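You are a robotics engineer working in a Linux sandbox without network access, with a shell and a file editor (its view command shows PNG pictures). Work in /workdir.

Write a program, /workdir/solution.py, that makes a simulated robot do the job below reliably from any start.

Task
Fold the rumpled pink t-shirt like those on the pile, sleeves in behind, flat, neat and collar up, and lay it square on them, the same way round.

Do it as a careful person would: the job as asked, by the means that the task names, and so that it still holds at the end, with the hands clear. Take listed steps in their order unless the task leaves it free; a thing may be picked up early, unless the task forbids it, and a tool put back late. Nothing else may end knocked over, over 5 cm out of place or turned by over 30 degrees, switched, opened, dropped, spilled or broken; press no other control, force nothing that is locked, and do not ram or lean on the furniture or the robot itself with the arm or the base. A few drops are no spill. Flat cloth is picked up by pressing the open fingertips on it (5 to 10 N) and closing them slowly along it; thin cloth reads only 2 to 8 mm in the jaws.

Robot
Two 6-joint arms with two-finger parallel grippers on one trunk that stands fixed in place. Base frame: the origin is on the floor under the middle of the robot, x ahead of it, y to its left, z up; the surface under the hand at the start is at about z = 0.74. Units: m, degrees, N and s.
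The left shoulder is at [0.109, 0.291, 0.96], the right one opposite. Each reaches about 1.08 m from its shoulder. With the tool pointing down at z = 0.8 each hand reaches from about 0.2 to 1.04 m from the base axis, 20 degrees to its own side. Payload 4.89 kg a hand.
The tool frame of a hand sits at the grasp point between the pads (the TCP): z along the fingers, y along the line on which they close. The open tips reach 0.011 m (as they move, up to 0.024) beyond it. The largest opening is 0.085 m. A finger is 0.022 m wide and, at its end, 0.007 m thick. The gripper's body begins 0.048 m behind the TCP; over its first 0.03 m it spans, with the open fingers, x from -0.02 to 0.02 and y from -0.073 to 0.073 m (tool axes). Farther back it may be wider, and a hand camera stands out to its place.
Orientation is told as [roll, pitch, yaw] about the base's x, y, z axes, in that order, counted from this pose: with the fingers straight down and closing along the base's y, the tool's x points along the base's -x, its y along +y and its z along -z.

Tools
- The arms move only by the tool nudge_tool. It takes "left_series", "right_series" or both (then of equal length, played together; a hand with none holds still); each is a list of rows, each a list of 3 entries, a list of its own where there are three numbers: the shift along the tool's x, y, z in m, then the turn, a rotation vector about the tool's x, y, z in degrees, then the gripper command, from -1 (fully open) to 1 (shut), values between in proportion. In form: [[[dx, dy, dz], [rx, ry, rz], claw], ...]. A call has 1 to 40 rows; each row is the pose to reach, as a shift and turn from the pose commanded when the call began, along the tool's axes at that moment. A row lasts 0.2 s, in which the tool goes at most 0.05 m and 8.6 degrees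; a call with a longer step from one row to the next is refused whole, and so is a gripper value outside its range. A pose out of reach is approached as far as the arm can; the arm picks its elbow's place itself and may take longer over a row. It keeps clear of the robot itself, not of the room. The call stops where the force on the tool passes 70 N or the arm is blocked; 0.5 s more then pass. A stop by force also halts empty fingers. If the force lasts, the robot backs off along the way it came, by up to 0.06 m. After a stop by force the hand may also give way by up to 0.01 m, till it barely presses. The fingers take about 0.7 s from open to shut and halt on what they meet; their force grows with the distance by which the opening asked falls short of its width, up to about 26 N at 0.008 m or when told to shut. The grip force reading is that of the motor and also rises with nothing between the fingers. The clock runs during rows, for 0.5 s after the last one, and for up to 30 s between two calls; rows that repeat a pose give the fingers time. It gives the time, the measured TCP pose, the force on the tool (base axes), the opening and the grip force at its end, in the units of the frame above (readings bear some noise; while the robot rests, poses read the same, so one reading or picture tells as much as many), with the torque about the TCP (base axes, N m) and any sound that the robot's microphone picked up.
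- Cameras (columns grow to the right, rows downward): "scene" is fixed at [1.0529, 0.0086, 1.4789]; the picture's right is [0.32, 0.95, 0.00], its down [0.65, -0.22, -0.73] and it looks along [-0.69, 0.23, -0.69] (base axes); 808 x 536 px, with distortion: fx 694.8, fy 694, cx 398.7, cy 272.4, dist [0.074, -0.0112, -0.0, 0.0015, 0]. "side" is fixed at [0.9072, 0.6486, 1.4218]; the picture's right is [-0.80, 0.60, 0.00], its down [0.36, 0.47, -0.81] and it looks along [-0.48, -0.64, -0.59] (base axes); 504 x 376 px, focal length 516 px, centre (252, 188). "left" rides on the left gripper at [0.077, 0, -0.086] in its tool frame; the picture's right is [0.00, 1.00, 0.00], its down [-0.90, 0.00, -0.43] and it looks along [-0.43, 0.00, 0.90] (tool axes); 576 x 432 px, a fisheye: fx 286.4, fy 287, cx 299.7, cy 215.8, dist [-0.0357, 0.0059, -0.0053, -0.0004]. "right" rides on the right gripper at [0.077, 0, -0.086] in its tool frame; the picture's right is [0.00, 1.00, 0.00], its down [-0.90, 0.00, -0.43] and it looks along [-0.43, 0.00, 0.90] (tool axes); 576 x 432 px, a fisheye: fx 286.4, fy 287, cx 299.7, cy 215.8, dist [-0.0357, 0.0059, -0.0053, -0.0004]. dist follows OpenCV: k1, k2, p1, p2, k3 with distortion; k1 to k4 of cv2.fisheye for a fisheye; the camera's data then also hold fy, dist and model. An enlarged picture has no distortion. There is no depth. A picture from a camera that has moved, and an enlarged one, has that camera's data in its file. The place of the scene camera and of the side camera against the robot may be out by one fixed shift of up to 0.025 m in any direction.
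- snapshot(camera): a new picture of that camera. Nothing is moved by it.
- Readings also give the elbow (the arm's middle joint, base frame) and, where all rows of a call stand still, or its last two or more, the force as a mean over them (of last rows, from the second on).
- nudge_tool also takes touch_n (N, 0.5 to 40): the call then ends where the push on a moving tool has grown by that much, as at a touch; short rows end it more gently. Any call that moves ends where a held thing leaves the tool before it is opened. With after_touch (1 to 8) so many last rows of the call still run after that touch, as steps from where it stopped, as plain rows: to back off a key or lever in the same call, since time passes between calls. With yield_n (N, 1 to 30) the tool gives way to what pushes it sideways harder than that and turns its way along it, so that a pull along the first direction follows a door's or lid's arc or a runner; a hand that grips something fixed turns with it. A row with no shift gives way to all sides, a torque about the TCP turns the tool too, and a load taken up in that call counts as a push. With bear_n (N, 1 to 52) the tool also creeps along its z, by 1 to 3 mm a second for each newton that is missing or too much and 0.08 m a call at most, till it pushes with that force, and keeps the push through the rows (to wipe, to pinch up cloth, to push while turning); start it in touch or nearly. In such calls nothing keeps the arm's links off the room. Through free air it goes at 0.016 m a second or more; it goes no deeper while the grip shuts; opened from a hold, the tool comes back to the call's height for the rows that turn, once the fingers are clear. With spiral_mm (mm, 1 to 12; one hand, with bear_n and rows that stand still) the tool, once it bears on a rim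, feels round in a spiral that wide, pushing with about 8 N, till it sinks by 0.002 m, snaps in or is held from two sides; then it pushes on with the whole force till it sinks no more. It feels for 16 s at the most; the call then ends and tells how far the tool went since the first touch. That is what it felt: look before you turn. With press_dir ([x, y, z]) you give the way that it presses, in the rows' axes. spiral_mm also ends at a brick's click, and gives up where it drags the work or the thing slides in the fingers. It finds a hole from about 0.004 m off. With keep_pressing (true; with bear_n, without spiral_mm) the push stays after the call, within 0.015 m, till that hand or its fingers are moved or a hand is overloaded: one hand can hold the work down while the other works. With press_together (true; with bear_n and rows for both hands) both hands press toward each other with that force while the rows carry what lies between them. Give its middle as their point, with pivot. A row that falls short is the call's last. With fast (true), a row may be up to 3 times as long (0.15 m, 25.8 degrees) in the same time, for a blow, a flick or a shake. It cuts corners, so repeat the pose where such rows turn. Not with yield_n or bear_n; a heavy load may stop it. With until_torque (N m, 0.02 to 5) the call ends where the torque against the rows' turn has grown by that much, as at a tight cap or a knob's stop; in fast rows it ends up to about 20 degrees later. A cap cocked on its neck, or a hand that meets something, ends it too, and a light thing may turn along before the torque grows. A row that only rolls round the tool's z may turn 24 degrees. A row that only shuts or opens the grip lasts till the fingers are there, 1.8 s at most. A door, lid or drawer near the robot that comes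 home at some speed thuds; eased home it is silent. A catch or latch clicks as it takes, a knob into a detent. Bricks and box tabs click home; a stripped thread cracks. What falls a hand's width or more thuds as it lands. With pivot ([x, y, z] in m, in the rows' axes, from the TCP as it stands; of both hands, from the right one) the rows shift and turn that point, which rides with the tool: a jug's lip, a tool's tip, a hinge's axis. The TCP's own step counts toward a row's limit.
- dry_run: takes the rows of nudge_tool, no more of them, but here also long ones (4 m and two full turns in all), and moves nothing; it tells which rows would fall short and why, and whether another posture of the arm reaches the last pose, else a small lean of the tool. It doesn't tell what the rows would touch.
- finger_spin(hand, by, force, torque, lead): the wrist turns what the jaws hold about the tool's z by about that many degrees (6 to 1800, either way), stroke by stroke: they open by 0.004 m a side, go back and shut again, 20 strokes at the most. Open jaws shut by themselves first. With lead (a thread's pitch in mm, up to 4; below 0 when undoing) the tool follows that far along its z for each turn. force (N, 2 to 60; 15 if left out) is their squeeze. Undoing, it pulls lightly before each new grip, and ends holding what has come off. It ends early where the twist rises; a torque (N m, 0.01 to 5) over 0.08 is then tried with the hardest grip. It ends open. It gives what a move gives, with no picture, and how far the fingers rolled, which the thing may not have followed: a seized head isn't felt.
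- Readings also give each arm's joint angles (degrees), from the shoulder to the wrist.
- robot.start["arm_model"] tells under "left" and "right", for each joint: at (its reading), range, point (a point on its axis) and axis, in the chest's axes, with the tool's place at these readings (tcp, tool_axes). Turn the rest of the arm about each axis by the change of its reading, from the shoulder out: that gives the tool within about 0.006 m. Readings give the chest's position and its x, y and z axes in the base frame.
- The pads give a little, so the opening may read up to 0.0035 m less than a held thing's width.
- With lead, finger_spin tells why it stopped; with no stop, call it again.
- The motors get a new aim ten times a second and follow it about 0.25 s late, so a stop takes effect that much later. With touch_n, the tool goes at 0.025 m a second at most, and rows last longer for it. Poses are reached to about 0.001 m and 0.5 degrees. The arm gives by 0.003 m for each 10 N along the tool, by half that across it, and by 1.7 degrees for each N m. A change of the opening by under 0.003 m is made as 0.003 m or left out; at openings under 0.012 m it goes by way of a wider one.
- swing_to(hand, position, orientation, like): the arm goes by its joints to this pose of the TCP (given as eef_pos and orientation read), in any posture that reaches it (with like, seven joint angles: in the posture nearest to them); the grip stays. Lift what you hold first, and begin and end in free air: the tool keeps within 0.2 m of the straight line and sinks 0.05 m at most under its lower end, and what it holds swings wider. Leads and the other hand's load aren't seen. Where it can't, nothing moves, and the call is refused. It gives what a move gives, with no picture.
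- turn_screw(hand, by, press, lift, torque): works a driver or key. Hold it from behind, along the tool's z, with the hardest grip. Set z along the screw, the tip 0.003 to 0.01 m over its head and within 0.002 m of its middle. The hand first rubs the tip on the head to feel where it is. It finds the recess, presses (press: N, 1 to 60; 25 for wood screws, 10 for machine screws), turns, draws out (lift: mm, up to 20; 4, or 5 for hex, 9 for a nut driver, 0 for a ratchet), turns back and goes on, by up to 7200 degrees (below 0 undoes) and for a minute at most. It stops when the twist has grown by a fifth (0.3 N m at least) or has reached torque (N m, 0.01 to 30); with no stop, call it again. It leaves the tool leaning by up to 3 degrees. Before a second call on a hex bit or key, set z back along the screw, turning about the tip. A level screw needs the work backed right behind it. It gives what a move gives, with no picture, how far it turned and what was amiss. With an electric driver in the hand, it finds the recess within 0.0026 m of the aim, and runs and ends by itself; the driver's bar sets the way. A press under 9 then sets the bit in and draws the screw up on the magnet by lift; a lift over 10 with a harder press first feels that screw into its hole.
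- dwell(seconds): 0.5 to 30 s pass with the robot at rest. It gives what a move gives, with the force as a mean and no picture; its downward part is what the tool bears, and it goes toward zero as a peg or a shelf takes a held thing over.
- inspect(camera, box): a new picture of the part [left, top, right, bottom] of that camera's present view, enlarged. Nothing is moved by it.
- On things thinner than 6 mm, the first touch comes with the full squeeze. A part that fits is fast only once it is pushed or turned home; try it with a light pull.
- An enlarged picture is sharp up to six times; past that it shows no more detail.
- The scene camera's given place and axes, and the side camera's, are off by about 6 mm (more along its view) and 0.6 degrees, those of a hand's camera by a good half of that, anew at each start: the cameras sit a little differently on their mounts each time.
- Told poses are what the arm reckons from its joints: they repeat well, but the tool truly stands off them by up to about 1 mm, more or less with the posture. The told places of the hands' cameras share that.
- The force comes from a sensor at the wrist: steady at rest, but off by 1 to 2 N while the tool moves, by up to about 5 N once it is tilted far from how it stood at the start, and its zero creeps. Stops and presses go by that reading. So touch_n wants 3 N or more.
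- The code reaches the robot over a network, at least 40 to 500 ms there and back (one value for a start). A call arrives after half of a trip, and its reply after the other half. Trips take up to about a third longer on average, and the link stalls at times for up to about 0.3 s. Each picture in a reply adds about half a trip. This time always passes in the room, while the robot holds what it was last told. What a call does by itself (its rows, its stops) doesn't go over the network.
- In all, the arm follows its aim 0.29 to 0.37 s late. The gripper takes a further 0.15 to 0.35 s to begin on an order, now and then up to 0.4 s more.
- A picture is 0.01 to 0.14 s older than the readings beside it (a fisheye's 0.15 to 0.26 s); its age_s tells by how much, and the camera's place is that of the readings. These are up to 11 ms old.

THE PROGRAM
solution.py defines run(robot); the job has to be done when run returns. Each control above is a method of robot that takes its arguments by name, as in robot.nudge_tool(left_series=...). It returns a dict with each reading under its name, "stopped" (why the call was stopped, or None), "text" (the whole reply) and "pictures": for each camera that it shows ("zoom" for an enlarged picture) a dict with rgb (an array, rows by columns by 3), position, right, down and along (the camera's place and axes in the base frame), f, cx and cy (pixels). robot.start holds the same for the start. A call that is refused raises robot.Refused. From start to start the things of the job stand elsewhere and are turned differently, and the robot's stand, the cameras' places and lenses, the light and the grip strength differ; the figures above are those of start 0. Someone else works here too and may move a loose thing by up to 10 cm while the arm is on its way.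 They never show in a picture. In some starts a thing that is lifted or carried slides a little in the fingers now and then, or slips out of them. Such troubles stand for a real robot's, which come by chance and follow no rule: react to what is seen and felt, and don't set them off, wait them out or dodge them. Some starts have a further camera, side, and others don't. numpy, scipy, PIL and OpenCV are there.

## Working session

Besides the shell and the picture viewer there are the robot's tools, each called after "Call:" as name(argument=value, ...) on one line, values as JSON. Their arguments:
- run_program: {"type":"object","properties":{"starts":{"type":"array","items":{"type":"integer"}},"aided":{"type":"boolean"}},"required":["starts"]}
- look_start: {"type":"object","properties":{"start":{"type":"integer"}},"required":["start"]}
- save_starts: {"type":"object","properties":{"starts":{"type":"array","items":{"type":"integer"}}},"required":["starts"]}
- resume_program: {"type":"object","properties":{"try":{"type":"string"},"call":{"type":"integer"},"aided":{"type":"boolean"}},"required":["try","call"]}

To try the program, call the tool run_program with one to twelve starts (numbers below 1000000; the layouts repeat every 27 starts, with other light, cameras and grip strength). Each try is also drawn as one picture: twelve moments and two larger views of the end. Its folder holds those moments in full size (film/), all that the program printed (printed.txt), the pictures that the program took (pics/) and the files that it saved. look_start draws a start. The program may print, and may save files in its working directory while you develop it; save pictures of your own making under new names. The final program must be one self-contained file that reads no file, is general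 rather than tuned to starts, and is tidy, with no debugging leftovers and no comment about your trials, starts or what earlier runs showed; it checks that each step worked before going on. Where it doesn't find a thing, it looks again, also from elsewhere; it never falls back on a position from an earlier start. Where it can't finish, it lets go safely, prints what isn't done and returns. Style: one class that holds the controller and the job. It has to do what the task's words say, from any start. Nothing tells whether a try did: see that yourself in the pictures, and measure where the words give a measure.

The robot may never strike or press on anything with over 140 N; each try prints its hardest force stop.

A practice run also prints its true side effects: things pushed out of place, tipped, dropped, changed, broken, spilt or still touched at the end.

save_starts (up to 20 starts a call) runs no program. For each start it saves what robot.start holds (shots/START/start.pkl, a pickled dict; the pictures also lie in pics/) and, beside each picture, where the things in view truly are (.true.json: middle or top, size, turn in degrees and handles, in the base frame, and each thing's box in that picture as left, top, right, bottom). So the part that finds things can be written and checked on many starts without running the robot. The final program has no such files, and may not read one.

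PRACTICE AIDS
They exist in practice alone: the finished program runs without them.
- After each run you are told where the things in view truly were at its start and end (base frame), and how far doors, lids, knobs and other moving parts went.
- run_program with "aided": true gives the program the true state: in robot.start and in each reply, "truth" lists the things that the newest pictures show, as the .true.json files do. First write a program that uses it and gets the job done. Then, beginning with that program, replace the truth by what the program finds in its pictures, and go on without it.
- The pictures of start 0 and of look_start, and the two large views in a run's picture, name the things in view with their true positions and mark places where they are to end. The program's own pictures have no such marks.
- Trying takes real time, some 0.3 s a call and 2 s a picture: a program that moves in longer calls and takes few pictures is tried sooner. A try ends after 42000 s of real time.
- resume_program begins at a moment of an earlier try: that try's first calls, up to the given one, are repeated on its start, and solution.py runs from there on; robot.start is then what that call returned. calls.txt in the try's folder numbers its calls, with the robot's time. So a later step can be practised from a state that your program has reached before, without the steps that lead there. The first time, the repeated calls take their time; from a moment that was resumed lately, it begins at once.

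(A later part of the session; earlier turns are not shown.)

```bash
cd /workdir && ls && wc -l dev/m/*.py && cat mk.sh && cat dev/m/a.py
```

```text
dev
mk.sh
pics
runs
shots
solution.py
start0
  379 dev/m/a.py
  400 dev/m/b.py
  385 dev/m/c.py
   96 dev/m/dbg.py
   11 dev/m/x_survey.py
 1271 total
#!/bin/bash
# mk.sh [final]
cd /workdir/dev/m
if [ "$1" = final ]; then cat a.py b.py c.py | grep -v '#dev$' > /workdir/solution.py; else cat a.py b.py c.py dbg.py "$@" > /workdir/solution.py; fi
"""Spreads a rumpled t-shirt, folds it and lays it on the pile of folded ones.

The shirt is strung out from hand to hand until it is held by two corners, then lifted by its shoulders and
by its hem until it lies flat, face down, with its collar toward the robot. Both sides are folded in, the hem
is folded up to the collar, and the packet is turned over onto the pile with both hands.

Work is done in the table's frame: u runs away from the robot, v to the left, both from the near right corner.
Points and directions on the table are complex numbers u + iv. The pose of a hand is a row of seven numbers:
u and v of the middle of its fingertips, their height over the table, yaw, pitch, roll and the opening.
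"""
from contextlib import suppress
from itertools import product
from types import SimpleNamespace

import cv2
import numpy as np
from scipy import linalg, ndimage
from scipy.spatial.transform import Rotation

LEFT, RIGHT = BOTH = (0, 1)
NAMES = ("left", "right")
SIDE = (1, -1)
DOWN = np.diag([-1.0, 1.0, -1.0])
CAMERA = np.array([0.077, 0.0, -0.086])
OPEN = 0.085
TIME_LIMIT = 600.0

# How far each number of a pose may give way to keep the arms in reach and clear of things.
FREE = np.array([0.05, 0.05, 0.05, 40, 25, 25])
AIMED = np.array([0.02, 0.02, 0.01, 5, 3, 5])
HELD = np.array([0.002, 0.002, 0.001, 25, 20, 20])
CARRIED = np.array([0.002, 0.002, 0.001, 10, 8, 30])
PINCH = np.array([0.0003, 0.0003, 0.0001, 18, 20, 5])
FIXED = np.array([0.0001, 0.0001, 0.00005, 0.1, 0.1, 0.1])

# Half of the shirt's pattern: across from its middle (real), up from its hem (imaginary).
HEM, ARMPIT, CUFF, TIP = 0.152 + 0j, 0.152 + 0.252j, 0.196 + 0.236j, 0.243 + 0.314j
SHOULDER, COLLAR, NECK = 0.145 + 0.380j, 0.054 + 0.428j, 0.415j
MIDDLE, PRINT = 0.22j, 0.25j
FOLDED_WIDTH, FOLDED_LENGTH = 0.186, 0.226
# The side creases taper toward the hem, which lies underneath and must not peep out.
HEM_CREASE, TOP_CREASE = 0.079 + 0j, 0.096 + 0.35j


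def along(angle):
    return np.exp(1j * np.radians(angle))


def bearing(z):
    return np.degrees(np.angle(z))


def unit(z):
    return z / max(abs(z), 1e-9)


def dot(a, b):
    return np.real(a * np.conj(b))


def wrap(angle, period=360.0):
    return (angle + period / 2) % period - period / 2


def plane(p):
    return p[..., 0] + 1j * p[..., 1]


def raised(z, height):
    return np.stack(np.broadcast_arrays(np.real(z), np.imag(z), height), -1)


def mirrored(z, side):
    return side * np.real(z) + 1j * np.imag(z)


def extreme(points, direction):
    return points[np.argmax(dot(points, direction))]


def resample(ring, count):
    ring = np.r_[ring, ring[:1]]
    run = np.r_[0, np.cumsum(abs(np.diff(ring)))]
    return np.interp(np.linspace(0, run[-1], count, endpoint=False), run, ring)


# ---- The arms

def tip_length(opening):
    """How far the fingertips stand out beyond the TCP."""
    return 0.011 + 0.057 * (np.sqrt(1 - (opening / 0.114 - 0.1045) ** 2) - 0.766)


def tool_pose(q):
    """TCP position and tool axes of poses."""
    angles = q[..., [3, 5, 4]].reshape(-1, 3) * [1, 1, -1]
    axes = (Rotation.from_euler("ZXY", angles, degrees=True).as_matrix() @ DOWN).reshape(q.shape[:-1] + (3, 3))
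    p = q[..., :3] - tip_length(q[..., 6:]) * axes[..., 2]
    p[..., 2] += 0.011 * abs(axes[..., 2, 0]) + (q[..., 6] / 2 + 0.007) * abs(axes[..., 2, 1])
    return p, axes


def arm_model(side, shoulder, q):
    """Balls that fill the arm at these poses (fingers first), their radii, and the room left in its joints."""
    def chain(a, b, count):
        return a[..., None, :] + np.linspace(0, 1, count)[:, None] * (b - a)[..., None, :]

    p, axes = tool_pose(q)
    x, y, z = np.moveaxis(axes, -1, 0)
    wrist = p - 0.242 * z
    out = plane(wrist - shoulder)
    heading = np.angle(out) + side * np.arcsin(0.134 / np.maximum(abs(out), 0.135))
    ahead, across = raised(np.exp(1j * heading), 0.0), raised(1j * np.exp(1j * heading), 0.0)
    link = np.cross(z, across)
    bend = np.linalg.norm(link, axis=-1)
    link /= bend[..., None] + 1e-9
    outer = wrist - 0.1 * link
    inner = outer + 0.134 * side * across
    span = np.linalg.norm(inner - shoulder, axis=-1, keepdims=True)
    line = (inner - shoulder) / span
    part = (span ** 2 + 0.425 ** 2 - 0.392 ** 2) / (2 * span)
    elbow = shoulder + part * line + np.sqrt(np.maximum(0.425 ** 2 - part ** 2, 1e-4)) * np.cross(line, across)
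    twist = np.degrees(heading) - q[..., 3]
    twist += wrap(np.degrees(np.arctan2((y * link).sum(-1), -(x * link).sum(-1))) - twist)
    half, inward = q[..., 6:] / 2, -side * across
    tips, knuckles = p + (tip_length(2 * half) - 0.012) * z, p - 0.058 * z
    parts = [(tips - half * y, tips + half * y, 2, 0.012),
             (p - 0.015 * z - (half + 0.012) * y, p - 0.015 * z + (half + 0.012) * y, 2, 0.016),
             (knuckles - (0.04 + half / 4) * y, knuckles + (0.04 + half / 4) * y, 2, 0.022),
             (p + 0.079 * x - 0.098 * z, p + 0.045 * x - 0.115 * z, 2, 0.024),
             (p - 0.036 * x - 0.072 * z, p - 0.036 * x - 0.1 * z, 2, 0.021),
             (p - 0.09 * z, wrist - 0.04 * z, 6, 0.042),
             (wrist - 0.05 * link, outer - 0.04 * link, 3, 0.042),
             (outer - 0.045 * inward, inner - 0.03 * inward, 4, 0.042),
             (0.87 * inner + 0.13 * elbow, 0.13 * inner + 0.87 * elbow, 7, 0.043),
             (elbow - 0.02 * inward, elbow + 0.16 * inward, 3, 0.062),
             (shoulder + 0.138 * inward, 0.15 * shoulder + 0.85 * elbow + 0.138 * inward, 6, 0.056)]
    balls = np.concatenate([chain(a, b, count) for a, b, count, _ in parts], -2)
    radii = np.concatenate([np.full(count, radius) for _, _, count, radius in parts])
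    joints = [0.812 - span[..., 0], span[..., 0] - 0.16, ((inner - shoulder) * ahead).sum(-1) - 0.04,
              0.002 * (170 - abs(twist)), 0.1 * (bend - 0.35)]
    return balls, radii, joints


def least(gaps):
    """A smooth minimum over the last axis."""
    low = gaps.min(-1)
    return low - 0.002 * np.log(np.exp(np.maximum((low[..., None] - gaps) / 0.002, -20)).sum(-1))


def gap_between(a, a_radii, b, b_radii):
    squares = (a * a).sum(-1)[..., None] + (b * b).sum(-1)[..., None, :] - 2 * a @ np.swapaxes(b, -1, -2)
    return least((np.sqrt(np.maximum(squares, 1e-9)) - b_radii).min(-1) - a_radii)


def gap_to_box(balls, radii, low, high, height):
    beyond = np.maximum(raised(low, -1.0) - balls, balls - raised(high, height))
    return least(np.linalg.norm(np.maximum(beyond, 0), axis=-1) + np.minimum(beyond.max(-1), 0) - radii)


# ---- Pictures

def make_grid(low, high, cell):
    u, v = np.mgrid[low.real:high.real:cell, low.imag:high.imag:cell]
    return SimpleNamespace(low=low, cell=cell, at=u + 1j * v)


def fill(grid, polygon):
    z = (polygon - grid.low) * 16 / grid.cell
    mask = np.zeros(grid.at.shape, "u1")
    return cv2.fillPoly(mask, [np.round(np.c_[z.imag, z.real]).astype("i4")], 1, shift=4) > 0


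def lookup(grid, field, z):
    i = np.clip(((z.real - grid.low.real) / grid.cell + 0.5).astype("i4"), 0, field.shape[0] - 1)
    j = np.clip(((z.imag - grid.low.imag) / grid.cell + 0.5).astype("i4"), 0, field.shape[1] - 1)
    return field[i, j]


def outline(grid, mask):
    ring = max(cv2.findContours(mask.astype("u1"), cv2.RETR_EXTERNAL, cv2.CHAIN_APPROX_NONE)[0], key=len)
    return grid.at[ring[:, 0, 1], ring[:, 0, 0]]


def hull(points):
    return plane(cv2.convexHull(np.c_[points.real, points.imag].astype("f4"))[:, 0].astype(float))


def outside(grid, mask):
    return (ndimage.distance_transform_edt(~mask) * grid.cell).astype("f4")


def morph(mask, operation, radius):
    disc = cv2.getStructuringElement(cv2.MORPH_ELLIPSE, (2 * radius + 1, 2 * radius + 1))
    return cv2.morphologyEx(mask.astype("u1"), operation, disc) > 0


def opened(mask, radius):
    return morph(mask, cv2.MORPH_OPEN, radius)


def grown(mask, radius):
    return morph(mask, cv2.MORPH_DILATE, radius)


def shrunk(mask, radius):
    return morph(mask, cv2.MORPH_ERODE, radius)


def solid(mask, radius):
    return ndimage.binary_fill_holes(opened(morph(mask, cv2.MORPH_CLOSE, radius), radius))


def blobs(mask, smallest):
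    """The connected parts of a mask, largest first."""
    labels, _ = ndimage.label(mask)
    sizes = np.bincount(labels.ravel())[1:]
    return [labels == i + 1 for i in np.argsort(-sizes) if sizes[i] >= smallest]


def best_shift(fixed, moved, most):
    """The shift, in cells, that lays one picture best on another."""
    score = cv2.matchTemplate(np.pad(fixed.astype("f4"), most), moved.astype("f4"), cv2.TM_CCORR)
    shifts = plane(np.moveaxis(np.indices(score.shape), 0, -1) - most)
    return shifts.flat[np.argmax(score - 2 * abs(shifts))]


def top_view(pic, points, height):
    """What the fisheye picture shows at these points of a level plane; black where it shows nothing."""
    ray = raised(points, height) - pic["position"]
    off = ray @ pic["right"] + 1j * (ray @ pic["down"])
    angle = np.arctan2(abs(off), ray @ pic["along"])
    off *= angle * np.polyval([*pic["dist"][::-1], 1.0], angle ** 2) / np.maximum(abs(off), 1e-9)
    cols = np.where(angle < 1.0, pic["cx"] + pic["f"] * off.real, -9.0)
    rows = pic["cy"] + pic["fy"] * off.imag
    return cv2.remap(pic["rgb"], cols.astype("f4"), rows.astype("f4"), cv2.INTER_LINEAR)


def colours(pic, points, height):
    """Masks of the table's blue, the shirts' pink and their print's white."""
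    r, g, b = np.moveaxis(cv2.GaussianBlur(top_view(pic, points, height).astype("f4"), (0, 0), 0.7), -1, 0)
    blue = (b - r > 0.05 * b + 2) & (g > r) & (b > 60) & (r > 0.35 * b)
    vivid = (r - g > 0.22 * r) | ((r > 200) & (r - g > 12) & (b > g - 8))
    pink = vivid & (r > 70) & (g > 0.3 * r) & (b > 0.86 * g) & (r > b)
    white = (np.minimum(np.minimum(r, g), b) > 185) & (b > g - 22) & ~blue & ~pink
    return np.array([blue, pink, white])


def rim_at(view, point):
    """The point of the shirt's outline nearest to a point, and the outward direction there."""
    edge = view.ring[np.argmin(abs(view.ring - point))]
    return edge, unit(edge - view.cloth[abs(view.cloth - edge) < 0.025].mean())


def corner_at(view, point, outward):
    """The corner of the shirt's outline near a point."""
    edge, _ = rim_at(view, point)
    return rim_at(view, extreme(view.ring[abs(view.ring - edge) < 0.035], outward))


# ---- The shirt's pattern
# A lay tells how the pattern lies on the table: u, v, turn, then a normal's angle and an offset for each fold.

def whole(*half):
    return np.r_[half, mirrored(np.array(half), -1)[::-1]]


def make_pattern():
    grid = make_grid(-0.6 - 0.4j, 0.6 + 0.8j, 0.003)
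    off_cloth = outside(grid, fill(grid, whole(HEM, ARMPIT, CUFF, TIP, SHOULDER, COLLAR, NECK)))
    from_armhole = abs(mirrored(grid.at, np.sign(grid.at.real)) - (ARMPIT + SHOULDER) / 2)
    body = resample(whole(HEM, ARMPIT, SHOULDER, COLLAR, NECK), 70)
    sleeves = whole(*resample(np.array([ARMPIT, CUFF, TIP, SHOULDER]), 14)[1:-4])
    weights = np.r_[np.ones(len(body)), np.full(len(sleeves), 0.35)]
    return SimpleNamespace(grid=grid, off_cloth=off_cloth, rim=np.r_[body, sleeves],
                           weights=(weights / weights.sum()).astype("f4"),
                           off_reach=np.minimum(off_cloth, 0.008 + np.maximum(from_armhole - 0.125, 0)).astype("f4"))


PATTERN = make_pattern()


def creases(lays):
    return [(np.exp(1j * lays[:, k:k + 1]).astype("c8"), lays[:, k + 1:k + 2].astype("f4"))
            for k in range(3, lays.shape[1], 2)]


def laid(lays, points):
    """Where points of the pattern lie on the table."""
    z = (np.asarray(points) - MIDDLE).astype("c8")[None]
    for normal, offset in creases(lays):
        z = z - 2 * normal * np.maximum(dot(z, normal) - offset, 0)
    return z * np.exp(1j * lays[:, 2:3]).astype("c8") + plane(lays).astype("c8")[:, None]


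def layers(lays, points):
    """The points of the pattern at points of the table, layer by layer, each with how far it is beyond a fold."""
    z = (points.astype("c8") - plane(lays).astype("c8")[:, None]) * np.exp(-1j * lays[:, 2:3]).astype("c8")
    found = [(z, np.float32(0))]
    for normal, offset in creases(lays)[::-1]:
        unfolded = []
        for z, beyond in found:
            over = dot(z, normal) - offset
            unfolded += [(z, np.maximum(beyond, over)), (z - 2 * normal * over, np.maximum(beyond, over))]
        found = unfolded
    return [(z + np.complex64(MIDDLE), beyond) for z, beyond in found]


def fit_pattern(view, folds):
    """The misfit and the lay with so many folds that explains the shirt's outline best."""
    def misfit(lays):
        over = np.minimum(lookup(view.grid, off_shirt, laid(lays, PATTERN.rim)), 0.05)
        bare = [np.maximum(lookup(PATTERN.grid, PATTERN.off_reach, z), beyond) for z, beyond in layers(lays, rim)]
        return np.sqrt(over ** 2 @ PATTERN.weights + 2 * (np.minimum(np.min(bare, 0), 0.05) ** 2).mean(1))

    off_shirt, rim = outside(view.grid, view.mask), resample(view.ring, 90)
    rng = np.random.default_rng(folds)
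    lays = rng.random(((600, 6000, 14000)[folds], 3 + 2 * folds)) * ([0, 0, 2 * np.pi] + [2 * np.pi, 0.2] * folds)
    z = laid(lays, PATTERN.rim)
    for axis, part in enumerate((np.real, np.imag)):
        lays[:, axis] = (part(rim).max() + part(rim).min() - part(z).max(1) - part(z).min(1)) / 2
    cost = misfit(lays)
    scale = np.array([0.01, 0.01, 0.07] + [0.1, 0.012] * folds)
    for count, rounds, tries, step in ((288, 8, 10, 1.3), (48, 10, 24, 0.7), (12, 14, 40, 0.3)):
        best = np.argsort(cost)[:count]
        lays, cost = lays[best], cost[best]
        for _ in range(rounds):
            nudge = rng.normal(size=(count, tries, len(scale))) * rng.uniform(0.1, 1, (count, tries, 1))
            near = np.concatenate([lays[:, None], lays[:, None] + step * scale * nudge], 1)
            costs = misfit(near.reshape(-1, len(scale))).reshape(count, -1)
            lays, cost = near[np.arange(count), costs.argmin(1)], costs.min(1)
    return cost.min(), lays[[cost.argmin()]]


def find_handle(view, lay, side, start, end, ideal):
    """The best place to take one half of the shirt along an edge of its pattern."""
    inward = unit(1j * (end - start))
    inward *= np.sign(dot(inward, MIDDLE - start))
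    found = []
    for point in np.linspace(start, end, 16):
        spot, inner, nearer = laid(lay, mirrored(point + np.array([0, 0.01 * inward, 0.01 * inward - 0.02]), side))[0]
        edge, out = corner_at(view, spot, rim_at(view, spot)[1]) if point == HEM else rim_at(view, spot)
        foreign = 0.0
        for z, beyond in layers(lay, edge - 0.012 * out + 0.015 * np.array([0, 1, -1, 1j, -1j])):
            there = (lookup(PATTERN.grid, PATTERN.off_cloth, z) < 0.004) & (beyond < 0.004)
            foreign = max(foreign, np.max(abs(z - mirrored(point, side)) * there))
        off = abs(edge - spot) - (0.025 if point == HEM else 0.012)
        cost = abs(point.real - ideal) + 3 * max(0, off) + 3 * max(0, foreign - 0.06)
        cost += min((edge - 0.01 * out).real, (edge - 0.01 * out).imag) < 0
        found.append(SimpleNamespace(cost=cost, point=mirrored(point, side), edge=edge, out=out,
                                     inward=unit(nearer - inner)))
    return min(found, key=lambda handle: handle.cost)


def flat_frame(view, lay):
    """Origin and across direction of the pattern of a shirt that lies open, and its worst flaw (1 is tolerable)."""
    across = np.exp(1j * lay[0, 2])
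    origin = plane(lay)[0] - MIDDLE * across
    ring = (view.ring - origin) / across
    top = ring[(ring.imag > 0.34) & (abs(ring.real) < 0.12)]
    if len(top) < 20:
        return origin, across, np.inf
    profile = np.array([NECK, NECK + 0.03, COLLAR, SHOULDER, TIP])
    shifts = np.arange(-0.03, 0.03, 0.001)
    rise = top.imag - np.interp(abs(top.real - shifts[:, None]), profile.real, profile.imag)
    best = np.argmin(rise.std(1))
    neck = NECK + shifts[best] + 1j * rise[best].mean()
    hem = (extreme(ring, 1 - 1j) + extreme(ring, -1 - 1j)) / 2
    origin, across = origin + neck * across, across * unit(neck - hem) / 1j
    origin -= NECK * across
    flaws = [rise[best].std() / 0.007, abs(abs(neck - hem) - NECK.imag + 0.004) / 0.022]
    for side in SIDE:
        half = mirrored((view.ring - origin) / across, side)
        seam = half[(half.real > 0.06) & (abs(half.imag - 0.13) < 0.07)]
        sleeve = half[abs(half.imag - 0.29) < 0.07]
        flaws += [abs(seam.real - HEM.real).max(initial=0) / 0.017, abs(extreme(half, 1 - 1j) - HEM) / 0.028,
                  abs(half - SHOULDER).min() / 0.015, (0.21 - sleeve.real.max(initial=0)) / 0.03]
    note("   flaws", np.round(flaws, 2).tolist())  #dev
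    return origin, across, max(flaws)
```

```bash
cd /workdir && cat dev/m/b.py
```

```text
class ShirtFolder:
    """Controls the robot and does the job. A step that fails raises RuntimeError."""

    def __init__(self, robot):
        self.robot, self.state = robot, robot.start
        self.origin, self.axes = np.array([0.0, 0.0, 0.74]), np.eye(3)
        self.level = np.zeros(2)
        self.opening = [OPEN, OPEN]
        self.grid = make_grid(-0.08 - 0.08j, 0.78 + 0.86j, 0.002)
        self.neighbours, self.pile, self.pile_top = [], None, 0.042
        self.near = self.mid = self.centre = self.span = 0.0
        self.bare, self.skew = None, 0j

    # ---- Readings

    def local(self, point):
        return (np.asarray(point, float) - self.origin) @ self.axes

    @property
    def forward(self):
        return plane(self.axes[0])

    def shoulder(self, hand):
        return self.local(np.add(self.state["chest position"], [0.06, 0.42 * SIDE[hand], 0.0]))

    def heading(self, hand, point):
        """The yaw at which the hand's last joint is in the middle of its range."""
        out = point - plane(self.shoulder(hand))
        return bearing(out) + SIDE[hand] * np.degrees(np.arcsin(0.134 / max(abs(out), 0.135)))

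    def pose(self, hand):
        turn = Rotation.from_euler("xyz", self.state[NAMES[hand] + "_orientation"], degrees=True).as_matrix()
        yaw, roll, pitch = Rotation.from_matrix(self.axes.T @ turn).as_euler("ZXY", degrees=True)
        joints = self.state[NAMES[hand] + "_joint angles"]
        wound = bearing(self.forward) + SIDE[hand] * (joints[6] - joints[0])
        q = np.array([0, 0, 0, wound + wrap(yaw - wound), -pitch, roll, self.opening[hand]])
        q[:3] = self.local(self.state[NAMES[hand] + "_eef_pos"]) - tool_pose(q)[0] - [0, 0, self.level[hand]]
        return q

    def place(self, hand):
        return plane(self.pose(hand))

    def holds(self, hand):
        return self.opening[hand] == 0 and self.state[NAMES[hand] + "_grip_width"] > 0.0008

    def picture(self, hand):
        pic = self.robot.snapshot(camera=NAMES[hand])["pictures"][NAMES[hand]]
        return dict(pic, position=self.local(pic["position"]),
                    **{axis: np.asarray(pic[axis]) @ self.axes for axis in ("right", "down", "along")})

    # ---- Moving

    def room(self, poses):
        """Everything that has to stay positive for these poses of both hands, in metres."""
        gaps, arms = [], []
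        for hand in BOTH:
            balls, radii, joints = arm_model(SIDE[hand], self.shoulder(hand), poses[..., hand, :])
            body, lower = balls[..., 4:23, :], balls[..., :23, :]
            gaps += joints + [
                least(body[..., 2] - radii[4:23]) - 0.008,
                least(dot(plane(lower) - plane(self.shoulder(hand)), self.forward) - radii[:23]) - 0.07,
                gap_between(balls[..., :16, :], radii[:16], balls[..., -6:, :], radii[-6:]) - 0.035,
                gap_between(balls[..., :8, :], radii[:8], balls[..., 19:30, :], radii[19:30]) - 0.005]
            gaps += [gap_to_box(lower, radii[:23], *box) for box in self.neighbours]
            if self.pile is not None:
                corners = extreme(self.pile, -1).real + 1j * self.span, self.pile.real.max() + 1j * self.pile.imag.max()
                gaps.append(np.minimum(gap_to_box(body, radii[4:23], *corners, self.pile_top + 0.005),
                                       gap_to_box(balls[..., :4, :], radii[:4], *corners, 0.015) + 0.006))
            arms += [balls, radii]
        return np.stack(gaps + [gap_between(*arms) - 0.006], -1)

    def relax(self, wish, give, tie=0.0):
        """The poses nearest to the wished ones that leave room, and what each costs; tie smooths a path."""
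        def poses(shifts):
            q = np.repeat(wish[:, None], shifts.shape[1], 1)
            q[..., :6] += shifts.reshape(count, -1, 2, 6) * give[:, None]
            return q

        def strain(shifts):
            q = poses(shifts)
            return 6 * np.logaddexp(0, -np.concatenate([self.room(q), q[..., 2] - lowest], -1) / 0.003)

        count = len(wish)
        lowest = np.minimum(wish[:, None, :, 2], 0.08) - 0.015
        steps = np.eye(count) - np.eye(count, k=-1)
        chain = np.eye(count) + tie * steps.T @ steps
        curved = (500 * np.radians(give) ** 2 * [0, 0, 0, 0.3, 1, 1]).reshape(count, 12)
        shift = np.zeros((count, 12))
        cost = (strain(shift[:, None])[:, 0] ** 2).sum(-1)
        for _ in range(40 if cost.max() > 0.02 else 0):
            probes = strain(shift[:, None] + 0.005 * np.eye(13, 12, -1))
            slopes = (probes[:, 1:] - probes[:, :1]) / 0.005
            stiffness = np.kron(chain, np.eye(12)) + linalg.block_diag(*(slopes @ np.swapaxes(slopes, 1, 2)))
            stiffness += np.diag((curved * probes[:, 0].max(-1, keepdims=True)).ravel())
            pull = chain @ shift + (slopes @ probes[:, 0, :, None])[..., 0]
            step = np.linalg.solve(stiffness, -pull.ravel()).reshape(count, 1, 12)
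            trials = shift[:, None] + np.array([0, 0.1, 0.4, 1, 2.5])[:, None] * step
            costs = (strain(trials) ** 2).sum(-1) + (trials * np.tensordot(chain, trials, 1)).sum(-1)
            best = np.arange(count), costs.sum(0).argmin() if tie else costs.argmin(1)
            before, shift, cost = cost, trials[best], costs[best]
            if (abs(before - cost) < 0.01 + 0.003 * abs(cost)).all():
                break
        return poses(shift[:, None])[:, 0], cost

    def waypoint(self, last, at=None, height=None, yaw=None, lean=None, opening=None, pose=None, **_):
        """The pose that follows `last`; lean is the way the fingers point, as long as their angle from upright."""
        q = np.array(last if pose is None else pose, float)
        tilt = complex(q[4], q[5]) * along(q[3]) if lean is None else lean
        if at is not None:
            q[:2] = at.real, at.imag
        for k, value in ((2, height), (3, yaw), (6, opening)):
            q[k] = q[k] if value is None else value
        tilt *= along(-q[3])
        q[4:6] = tilt.real, tilt.imag
        return q

    def resting_give(self, hand):
        return FREE if self.opening[hand] > 0 and self.pose(hand)[2] > 0.06 else FIXED

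    def plan(self, ways, speed):
        """Poses of both hands, row by row, that lead through the waypoints."""
        path = [np.array([self.pose(hand) for hand in BOTH])]
        gives = [np.array([ways[hand][0].get("give", HELD) if hand in ways else self.resting_give(hand)
                           for hand in BOTH])]
        turn_rate = 20.0 if speed > 0.24 else 8.0
        for k in range(max(map(len, ways.values()))):
            start, goal, give, rows = path[-1], path[-1].copy(), gives[-1].copy(), 1
            for hand, way in ways.items():
                if k < len(way):
                    goal[hand] = self.waypoint(start[hand], **way[k])
                    give[hand] = way[k].get("give", give[hand])
                    change = goal[hand] - start[hand]
                    rows = max(rows, way[k].get("rows", 1), np.linalg.norm(change[:3]) / (0.2 * speed),
                               np.linalg.norm(change[3:6]) / turn_rate)
            rows = int(np.ceil(rows - 1e-6))
            path += list(np.linspace(start, goal, rows + 1)[1:])
            gives += list(np.geomspace(gives[-1], give, rows + 1)[1:])
        eased, _ = self.relax(np.array(path[1:]), np.array(gives[1:]), tie=4.0)
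        self.debug_plan(np.array(path[1:]), eased)  #dev
        if self.room(eased).min() < min(-0.008, self.room(path[0]).min() - 0.002):
            raise RuntimeError("the arms find no clear way")
        rows = [path[0]]
        for goal in eased:
            (p, axes), (p_next, axes_next) = tool_pose(rows[-1]), tool_pose(goal)
            turn = np.degrees(Rotation.from_matrix(np.swapaxes(axes, 1, 2) @ axes_next).magnitude().max())
            shift = np.linalg.norm(p_next - p, axis=1).max()
            parts = max(1, shift / (0.14 if speed > 0.24 else 0.047), turn / (24.0 if speed > 0.24 else 8.2))
            rows += list(np.linspace(rows[-1], goal, int(np.ceil(parts)) + 1)[1:])
        return np.array(rows[1:])

    def move(self, ways, speed=0.3, keep=(), touch=None):
        """Takes hands through their waypoints, checking that those in `keep` go on holding the shirt.

        With touch, the move ends at that force, and the result tells whether it did.
        """
        rows, setbacks = self.plan(ways, speed), 0
        options = {"touch_n": touch} if touch else {"fast": True} if speed > 0.24 else {}
        while len(rows):
            part, series = rows[:40], {}
            for hand in BOTH:
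                (p, axes), (goals, turns) = tool_pose(self.pose(hand)), tool_pose(part[:, hand])
                shifts, turns = (goals - p) @ axes, Rotation.from_matrix(axes.T @ turns).as_rotvec(degrees=True)
                claws = np.clip(1 - 2 * part[:, hand, 6] / OPEN, -1, 1)
                if hand in ways or abs(shifts).max() > 0.002 or abs(turns).max() > 1:
                    series[NAMES[hand] + "_series"] = list(map(list, zip(shifts.tolist(), turns.tolist(), claws.tolist())))
            try:
                self.state = self.robot.nudge_tool(**series, **options)
            except self.robot.Refused as refusal:
                raise RuntimeError(f"a move was refused: {refusal}") from refusal
            now = np.array([self.pose(hand) for hand in BOTH])
            now[:, 6] = [self.state[name + "_grip_width"] for name in NAMES]
            off = np.linalg.norm((part - now)[..., :6] * [1, 1, 1, 0.002, 0.002, 0.002], axis=-1).max(1)
            through = touch or off[-1] < 0.02 and not self.state["stopped"]
            done = len(part) if through else np.argmin(off + 0.2 * abs(part - now)[..., 6].max(1))
            now[:, 6] = self.opening = part[min(done, len(part) - 1), :, 6].tolist()
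            self.debug_move(part)  #dev
            if not all(map(self.holds, keep)):
                raise RuntimeError("the shirt slipped out of a hand")
            if touch:
                return bool(self.state["stopped"])
            setbacks += done < len(part)
            if setbacks > 1 or off.min() > 0.06:
                raise RuntimeError("an arm did not get through: " + (self.state["stopped"] or "it fell short"))
            rows = rows[done:]
            if len(rows):
                rows = np.concatenate([np.linspace(now, rows[0], 3, endpoint=False)[1:], rows])
        return False

    def rise(self, hand, height=0.09):
        return dict(height=max(height, self.pose(hand)[2]), give=np.maximum(HELD, FREE * [0.1, 0.1, 0, 0, 0, 0]))

    def touch_down(self, hand, point, floor):
        """The height at which the fingertips meet what is at this point."""
        grip = SimpleNamespace(at=point, out=1j * along(self.heading(hand, point)), play=60)
        stance, _ = self.stance({hand: grip}, 0.05, floor - 0.025)
        self.move({hand: [dict(pose=stance[hand], height=floor + 0.16, give=FREE),
                          dict(height=floor + 0.03, give=PINCH)]}, 0.4)
        touched = self.move({hand: [dict(height=floor - 0.025, give=FIXED)]}, 0.02, touch=5)
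        height = self.pose(hand)[2] + 0.0003 * self.state[NAMES[hand] + "_force"][2]
        self.move({hand: [dict(height=floor + 0.06, give=PINCH), dict(height=floor + 0.2, give=FREE)]}, 0.4)
        if not touched:
            raise RuntimeError("nothing was felt under the fingertips")
        return height

    # ---- Pinching and letting go

    def stance(self, grips, opening, floor=0.0):
        """Poses of both hands for pinches, and what they cost.

        A grip has `at` (between the fingertips) and `out` (the line of closing). It may have `lean`, a liked
        `yaw`, a `twist` to be made later, and `play`, the angle by which the line of closing may give way.
        """
        choices, give = [], []
        for hand in BOTH:
            if hand not in grips:
                choices.append([(self.pose(hand), 0.0)])
                give.append(self.resting_give(hand))
                continue
            grip = SimpleNamespace(**{"lean": 0j, "twist": 0.0, "play": PINCH[3], **vars(grips[hand])})
            home = self.heading(hand, grip.at)
            liked = getattr(grip, "yaw", home - 40 * SIDE[hand])
            yaws = home + wrap(bearing(grip.out) - 90 - home, 180) + np.array([-180, 0, 180])
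            choices.append([(self.waypoint(np.zeros(7), grip.at, floor, yaw, grip.lean, opening),
                             ((yaw - liked) / 90) ** 2 + (max(0, abs(yaw + grip.twist - home) - 140) / 30) ** 2)
                            for yaw in yaws if abs(yaw - home) < 190])
            give.append(np.r_[PINCH[:3], grip.play, PINCH[4:]])
        pairs = list(product(*choices))
        poses, cost = self.relax(np.array([[a[0], b[0]] for a, b in pairs]), np.array([give] * len(pairs)))
        cost = cost + [a[1] + b[1] for a, b in pairs] + 100 * (self.room(poses).min(-1) < -0.004)
        return poses[cost.argmin()], cost.min()

    def pinch(self, grips, opening=0.045, floor=0.0, hover=0.03, steady=False, keep=()):
        """Presses the open fingertips on the cloth and closes them; steady keeps the inner finger in its place."""
        stance, cost = self.stance(grips, opening, floor)
        note("   stance", np.round(stance, 3).tolist(), round(cost, 1))  #dev
        if cost > 100:
            raise RuntimeError("the place to pinch is out of reach")
        self.move({hand: [self.rise(hand), dict(pose=stance[hand], height=floor + hover + 0.08, give=FREE / 3),
                          dict(pose=stance[hand], height=floor + hover, give=FIXED)] for hand in grips}, 0.55, keep)
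        for deeper in (0.0, 0.002):
            ways = {}
            for hand in (hand for hand in grips if not self.holds(hand)):
                line = 1j * along(stance[hand, 3])
                line *= np.sign(dot(line, grips[hand].out))
                start, low = plane(stance[hand]) - 2 * deeper * line, floor - deeper
                ways[hand] = [dict(height=floor + 0.03, give=FIXED), dict(opening=opening)] if deeper else []
                ways[hand] += [dict(at=start, height=low + 0.01, give=FIXED), dict(height=low + 0.002), dict(height=low)]
                # A slight sideways jog keeps each row to its nominal time while the fingers close.
                ways[hand] += [dict(at=start - steady * line * (1 - share) * opening / 2 + 0.0012j * line * (k % 2 == 0),
                                    opening=share * opening) for k, share in enumerate((1, 0.7, 0.35, 0, 0, 0))]
            self.move(ways, 0.3, keep)
            if all(map(self.holds, grips)):
                return
        raise RuntimeError("the fingers closed on nothing")

    def release(self, sweeps, opening=0.03, keep=()):
        """Opens the hands, strokes the pinched edge flat along `sweeps` and lifts them."""
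        ways = {}
        for hand, sweep in sweeps.items():
            point, height = self.place(hand), self.pose(hand)[2]
            ways[hand] = [dict(opening=opening, give=FIXED), dict(at=point + 0.1 * sweep, give=HELD),
                          dict(at=point + sweep, height=height + 0.004, rows=2),
                          dict(at=point + 1.1 * sweep, height=height + 0.07, give=HELD * [5, 5, 1, 1, 1, 1])]
        self.move(ways, 0.35, keep)

    # ---- Looking

    def viewpoint(self, hand, target, height, aside):
        """The pose nearest to straight above the target, within reach, from which the hand's camera sees it."""
        yaw = bearing(self.forward) / 2 - 8 * SIDE[hand]
        for back in np.arange(0.04, 0.6, 0.02):
            q = np.array([0, 0, 0, yaw, np.degrees(np.arctan2(back, height)) - 10, 0, OPEN])
            p, axes = tool_pose(q)
            q[:3] = raised(target + (1j * aside * SIDE[hand] - back) * along(yaw), height) - axes @ CAMERA - p
            if arm_model(SIDE[hand], self.shoulder(hand), q)[2][0] > 0.02:
                break
        return q

    def survey(self):
        """Finds the table, the pile and the heap, from more than one place if need be."""
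        for ahead, aside, height in ((0.42, 0.04, 0.52), (0.55, 0.1, 0.58), (0.4, -0.1, 0.58), (0.45, 0.25, 0.58)):
            self.move({hand: [self.rise(hand, 0.33), dict(at=ahead + 1j * (aside + 0.28 * SIDE[hand]), height=height,
                                                          yaw=0, lean=3, opening=OPEN, give=AIMED)]
                       for hand in BOTH}, 0.4)
            if self.read_table([self.picture(hand) for hand in BOTH]):
                return
        raise RuntimeError("the shirt and the pile were not found")

    def read_table(self, pics):
        """Sets the table's frame and the pile's outline from two pictures; tells whether both were seen."""
        grid = make_grid(0.1 - 0.9j, 1.25 + 0.95j, 0.004)
        tops = blobs(opened(np.any([colours(pic, grid.at, 0.0)[0] for pic in pics], 0), 2), 8000)
        if not tops:
            return False
        table = tops[0]
        within = fill(grid, hull(grid.at[table]))
        blue, pink, white = np.any([colours(pic, grid.at, 0.03) for pic in pics], 0)
        pink &= within & ~blue
        fabric = opened(solid(pink | (white & within & ~blue & grown(opened(pink, 2), 8)), 1), 3)
        for radius in range(8, 20):
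            cores = blobs(opened(fabric, radius), 600)[:2]
            if len(cores) == 2:
                break
        else:
            return False
        gaps = [ndimage.distance_transform_edt(~core) for core in cores]
        things = [grid.at[fabric & (gaps[i] < np.minimum(gaps[1 - i], 0.45 * radius))] for i in (0, 1)]
        # The pile is the larger and the squarer of the two.
        bulk = [(len(z) * grid.cell ** 2) ** 2 / np.prod(cv2.minAreaRect(np.c_[z.real, z.imag].astype("f4"))[1])
                for z in things]
        note("bulk", np.round(bulk, 3))  #dev
        if max(bulk) < 0.8 * FOLDED_WIDTH * FOLDED_LENGTH:
            return False
        heap, pile = (things[i] for i in np.argsort(bulk))
        rim = grid.at[grown(table, 1) & ~table & ~shrunk(within, 3)]
        angle = max(np.arange(0, 90, 0.5), key=lambda a: sum(
            (np.bincount(np.round((dot(rim, along(a + q)) + 2) / grid.cell).astype(int)) ** 2).sum() for q in (0, 90)))
        to_pile = bearing(pile.mean() - heap.mean())
        turn = along(to_pile - 90 + wrap(angle - to_pile, 90))
        top, heap = grid.at[table] / turn, heap.mean() / turn
        corner = complex(np.percentile(top.real[abs(top.imag - heap.imag) < 0.2], 0.1),
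                         np.percentile(top.imag[abs(top.real - heap.real) < 0.2], 0.1))
        self.origin = self.origin + raised(corner * turn, 0.0)
        self.axes = Rotation.from_euler("z", np.angle(turn)).as_matrix()
        self.bare = grid.at[shrunk(table & ~pink, 16)] / turn - corner
        self.set_pile(hull(pile / turn - corner))
        note("table", np.round(self.origin, 3), round(bearing(turn), 1), "heap", np.round(heap - corner, 3), "pile", np.round(self.pile.mean(), 3), "span %.3f near %.3f mid %.3f" % (self.span, self.near, self.mid))  #dev
        return True

    def set_pile(self, ring):
        """Notes where the pile is and chooses the place to work beside it."""
        self.pile, self.span = ring, ring.imag.min()
        # Other things stand behind the pile and to the left of it.
        self.neighbours = [(complex(ring.real.max() + 0.025, self.span + 0.02), 2 + 2j, 0.13),
                           (1j * (ring.imag.max() + 0.012), 2 + 2j, 0.28)]
        robot = plane(self.local([0, 0, 0]))
        widest = max(self.span - 0.26, self.span / 2)
        self.mid = np.clip((robot + 0.85 * self.forward).imag, min(0.26, widest), widest)
        self.near = max(0.012, (0.40 - dot(1j * self.mid - robot, self.forward)) / self.forward.real)
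        self.centre = complex(self.near + 0.2, self.mid)

    def feel_table(self):
        for hand in BOTH:
            spots = self.bare[(self.bare.imag < self.span - 0.05) & (self.bare.real > self.near)]
            spots = spots[abs(spots - plane(self.shoulder(hand))) < 0.92]
            if len(spots):
                spot = spots[np.argmin(abs(spots - self.centre - 0.15j * SIDE[hand]))]
                self.level[hand] += self.touch_down(hand, spot, 0.0)
                self.move({hand: [dict(pose=self.viewpoint(hand, self.centre, 0.55, 0.2), give=FREE)]}, 0.6)
        note("level", self.level)  #dev

    def follow_pile(self, pic):
        """Keeps up with the pile, should somebody have moved it."""
        grid = make_grid(self.pile.mean() - 0.3 - 0.3j, self.pile.mean() + 0.3 + 0.3j, 0.005)
        blue, pink, white = colours(pic, grid.at, 0.03)
        pile = fill(grid, self.pile)
        shift = grid.cell * best_shift(1.0 * (pink | white) - blue, 1.3 * pile - 0.3 * grown(pile, 4), 24)
        if abs(shift) > 0.02 and blue[pile].mean() > 0.04:
            note("   PILE MOVED", shift)  #dev
            self.set_pile(self.pile + shift)

    def see(self, pics, height=0.004):
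        """The loose shirt as the pictures of one hand or both show it, or None."""
        grid = self.grid
        hidden = fill(grid, self.pile)
        for pic in pics.values():
            eye, rise = plane(pic["position"]), pic["position"][2]
            hidden |= fill(grid, eye + (self.pile - eye) * (rise - height) / (rise - 0.05)) & (grid.at.imag > self.span)
        shown = ~grown(hidden, 5)
        if len(pics) == 2:
            seen = [colours(pics[hand], grid.at, height) for hand in BOTH]
            around = grown((seen[LEFT][1] | seen[RIGHT][1]) & shown, 12) & shown
            self.skew = grid.cell * best_shift(*[(1.0 * pink - blue) * around for blue, pink, _ in seen], 8) / 2
        blue, pink, white = np.any([colours(pics[hand], grid.at + SIDE[hand] * self.skew, height) for hand in pics], 0)
        white &= (grid.at.real > 0.012) & (grid.at.imag > 0.012) & ~pink
        fabric = solid((pink | white) & ~blue, 2)
        parts = blobs(opened(fabric & shown, 3), 600)[:4]
        if not parts:
            self.debug_view(pics, None)  #dev
            return None
        mask = grown(max(parts, key=lambda part: (part & pink).sum()), 3) & fabric
        view = SimpleNamespace(grid=grid, mask=mask, cloth=grid.at[mask], ring=outline(grid, mask),
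                               area=mask.sum() * grid.cell ** 2, print=grid.at[opened(white & shrunk(mask, 3), 2)])
        self.debug_view(pics, view)  #dev
        return view

    def look(self):
        """Looks at the shirt from above with both hands, from other places too if it isn't there."""
        for offset in (0, 0.15j, 0.15, -0.1 - 0.1j):
            self.move({hand: [dict(self.rise(hand), opening=OPEN),
                              dict(pose=self.viewpoint(hand, self.centre + offset, 0.55, 0.2), give=AIMED)]
                       for hand in BOTH}, 0.6)
            pics = {hand: self.picture(hand) for hand in BOTH}
            self.follow_pile(pics[LEFT])
            view = self.see(pics)
            if view:
                return view
        raise RuntimeError("the shirt is not in sight")
```

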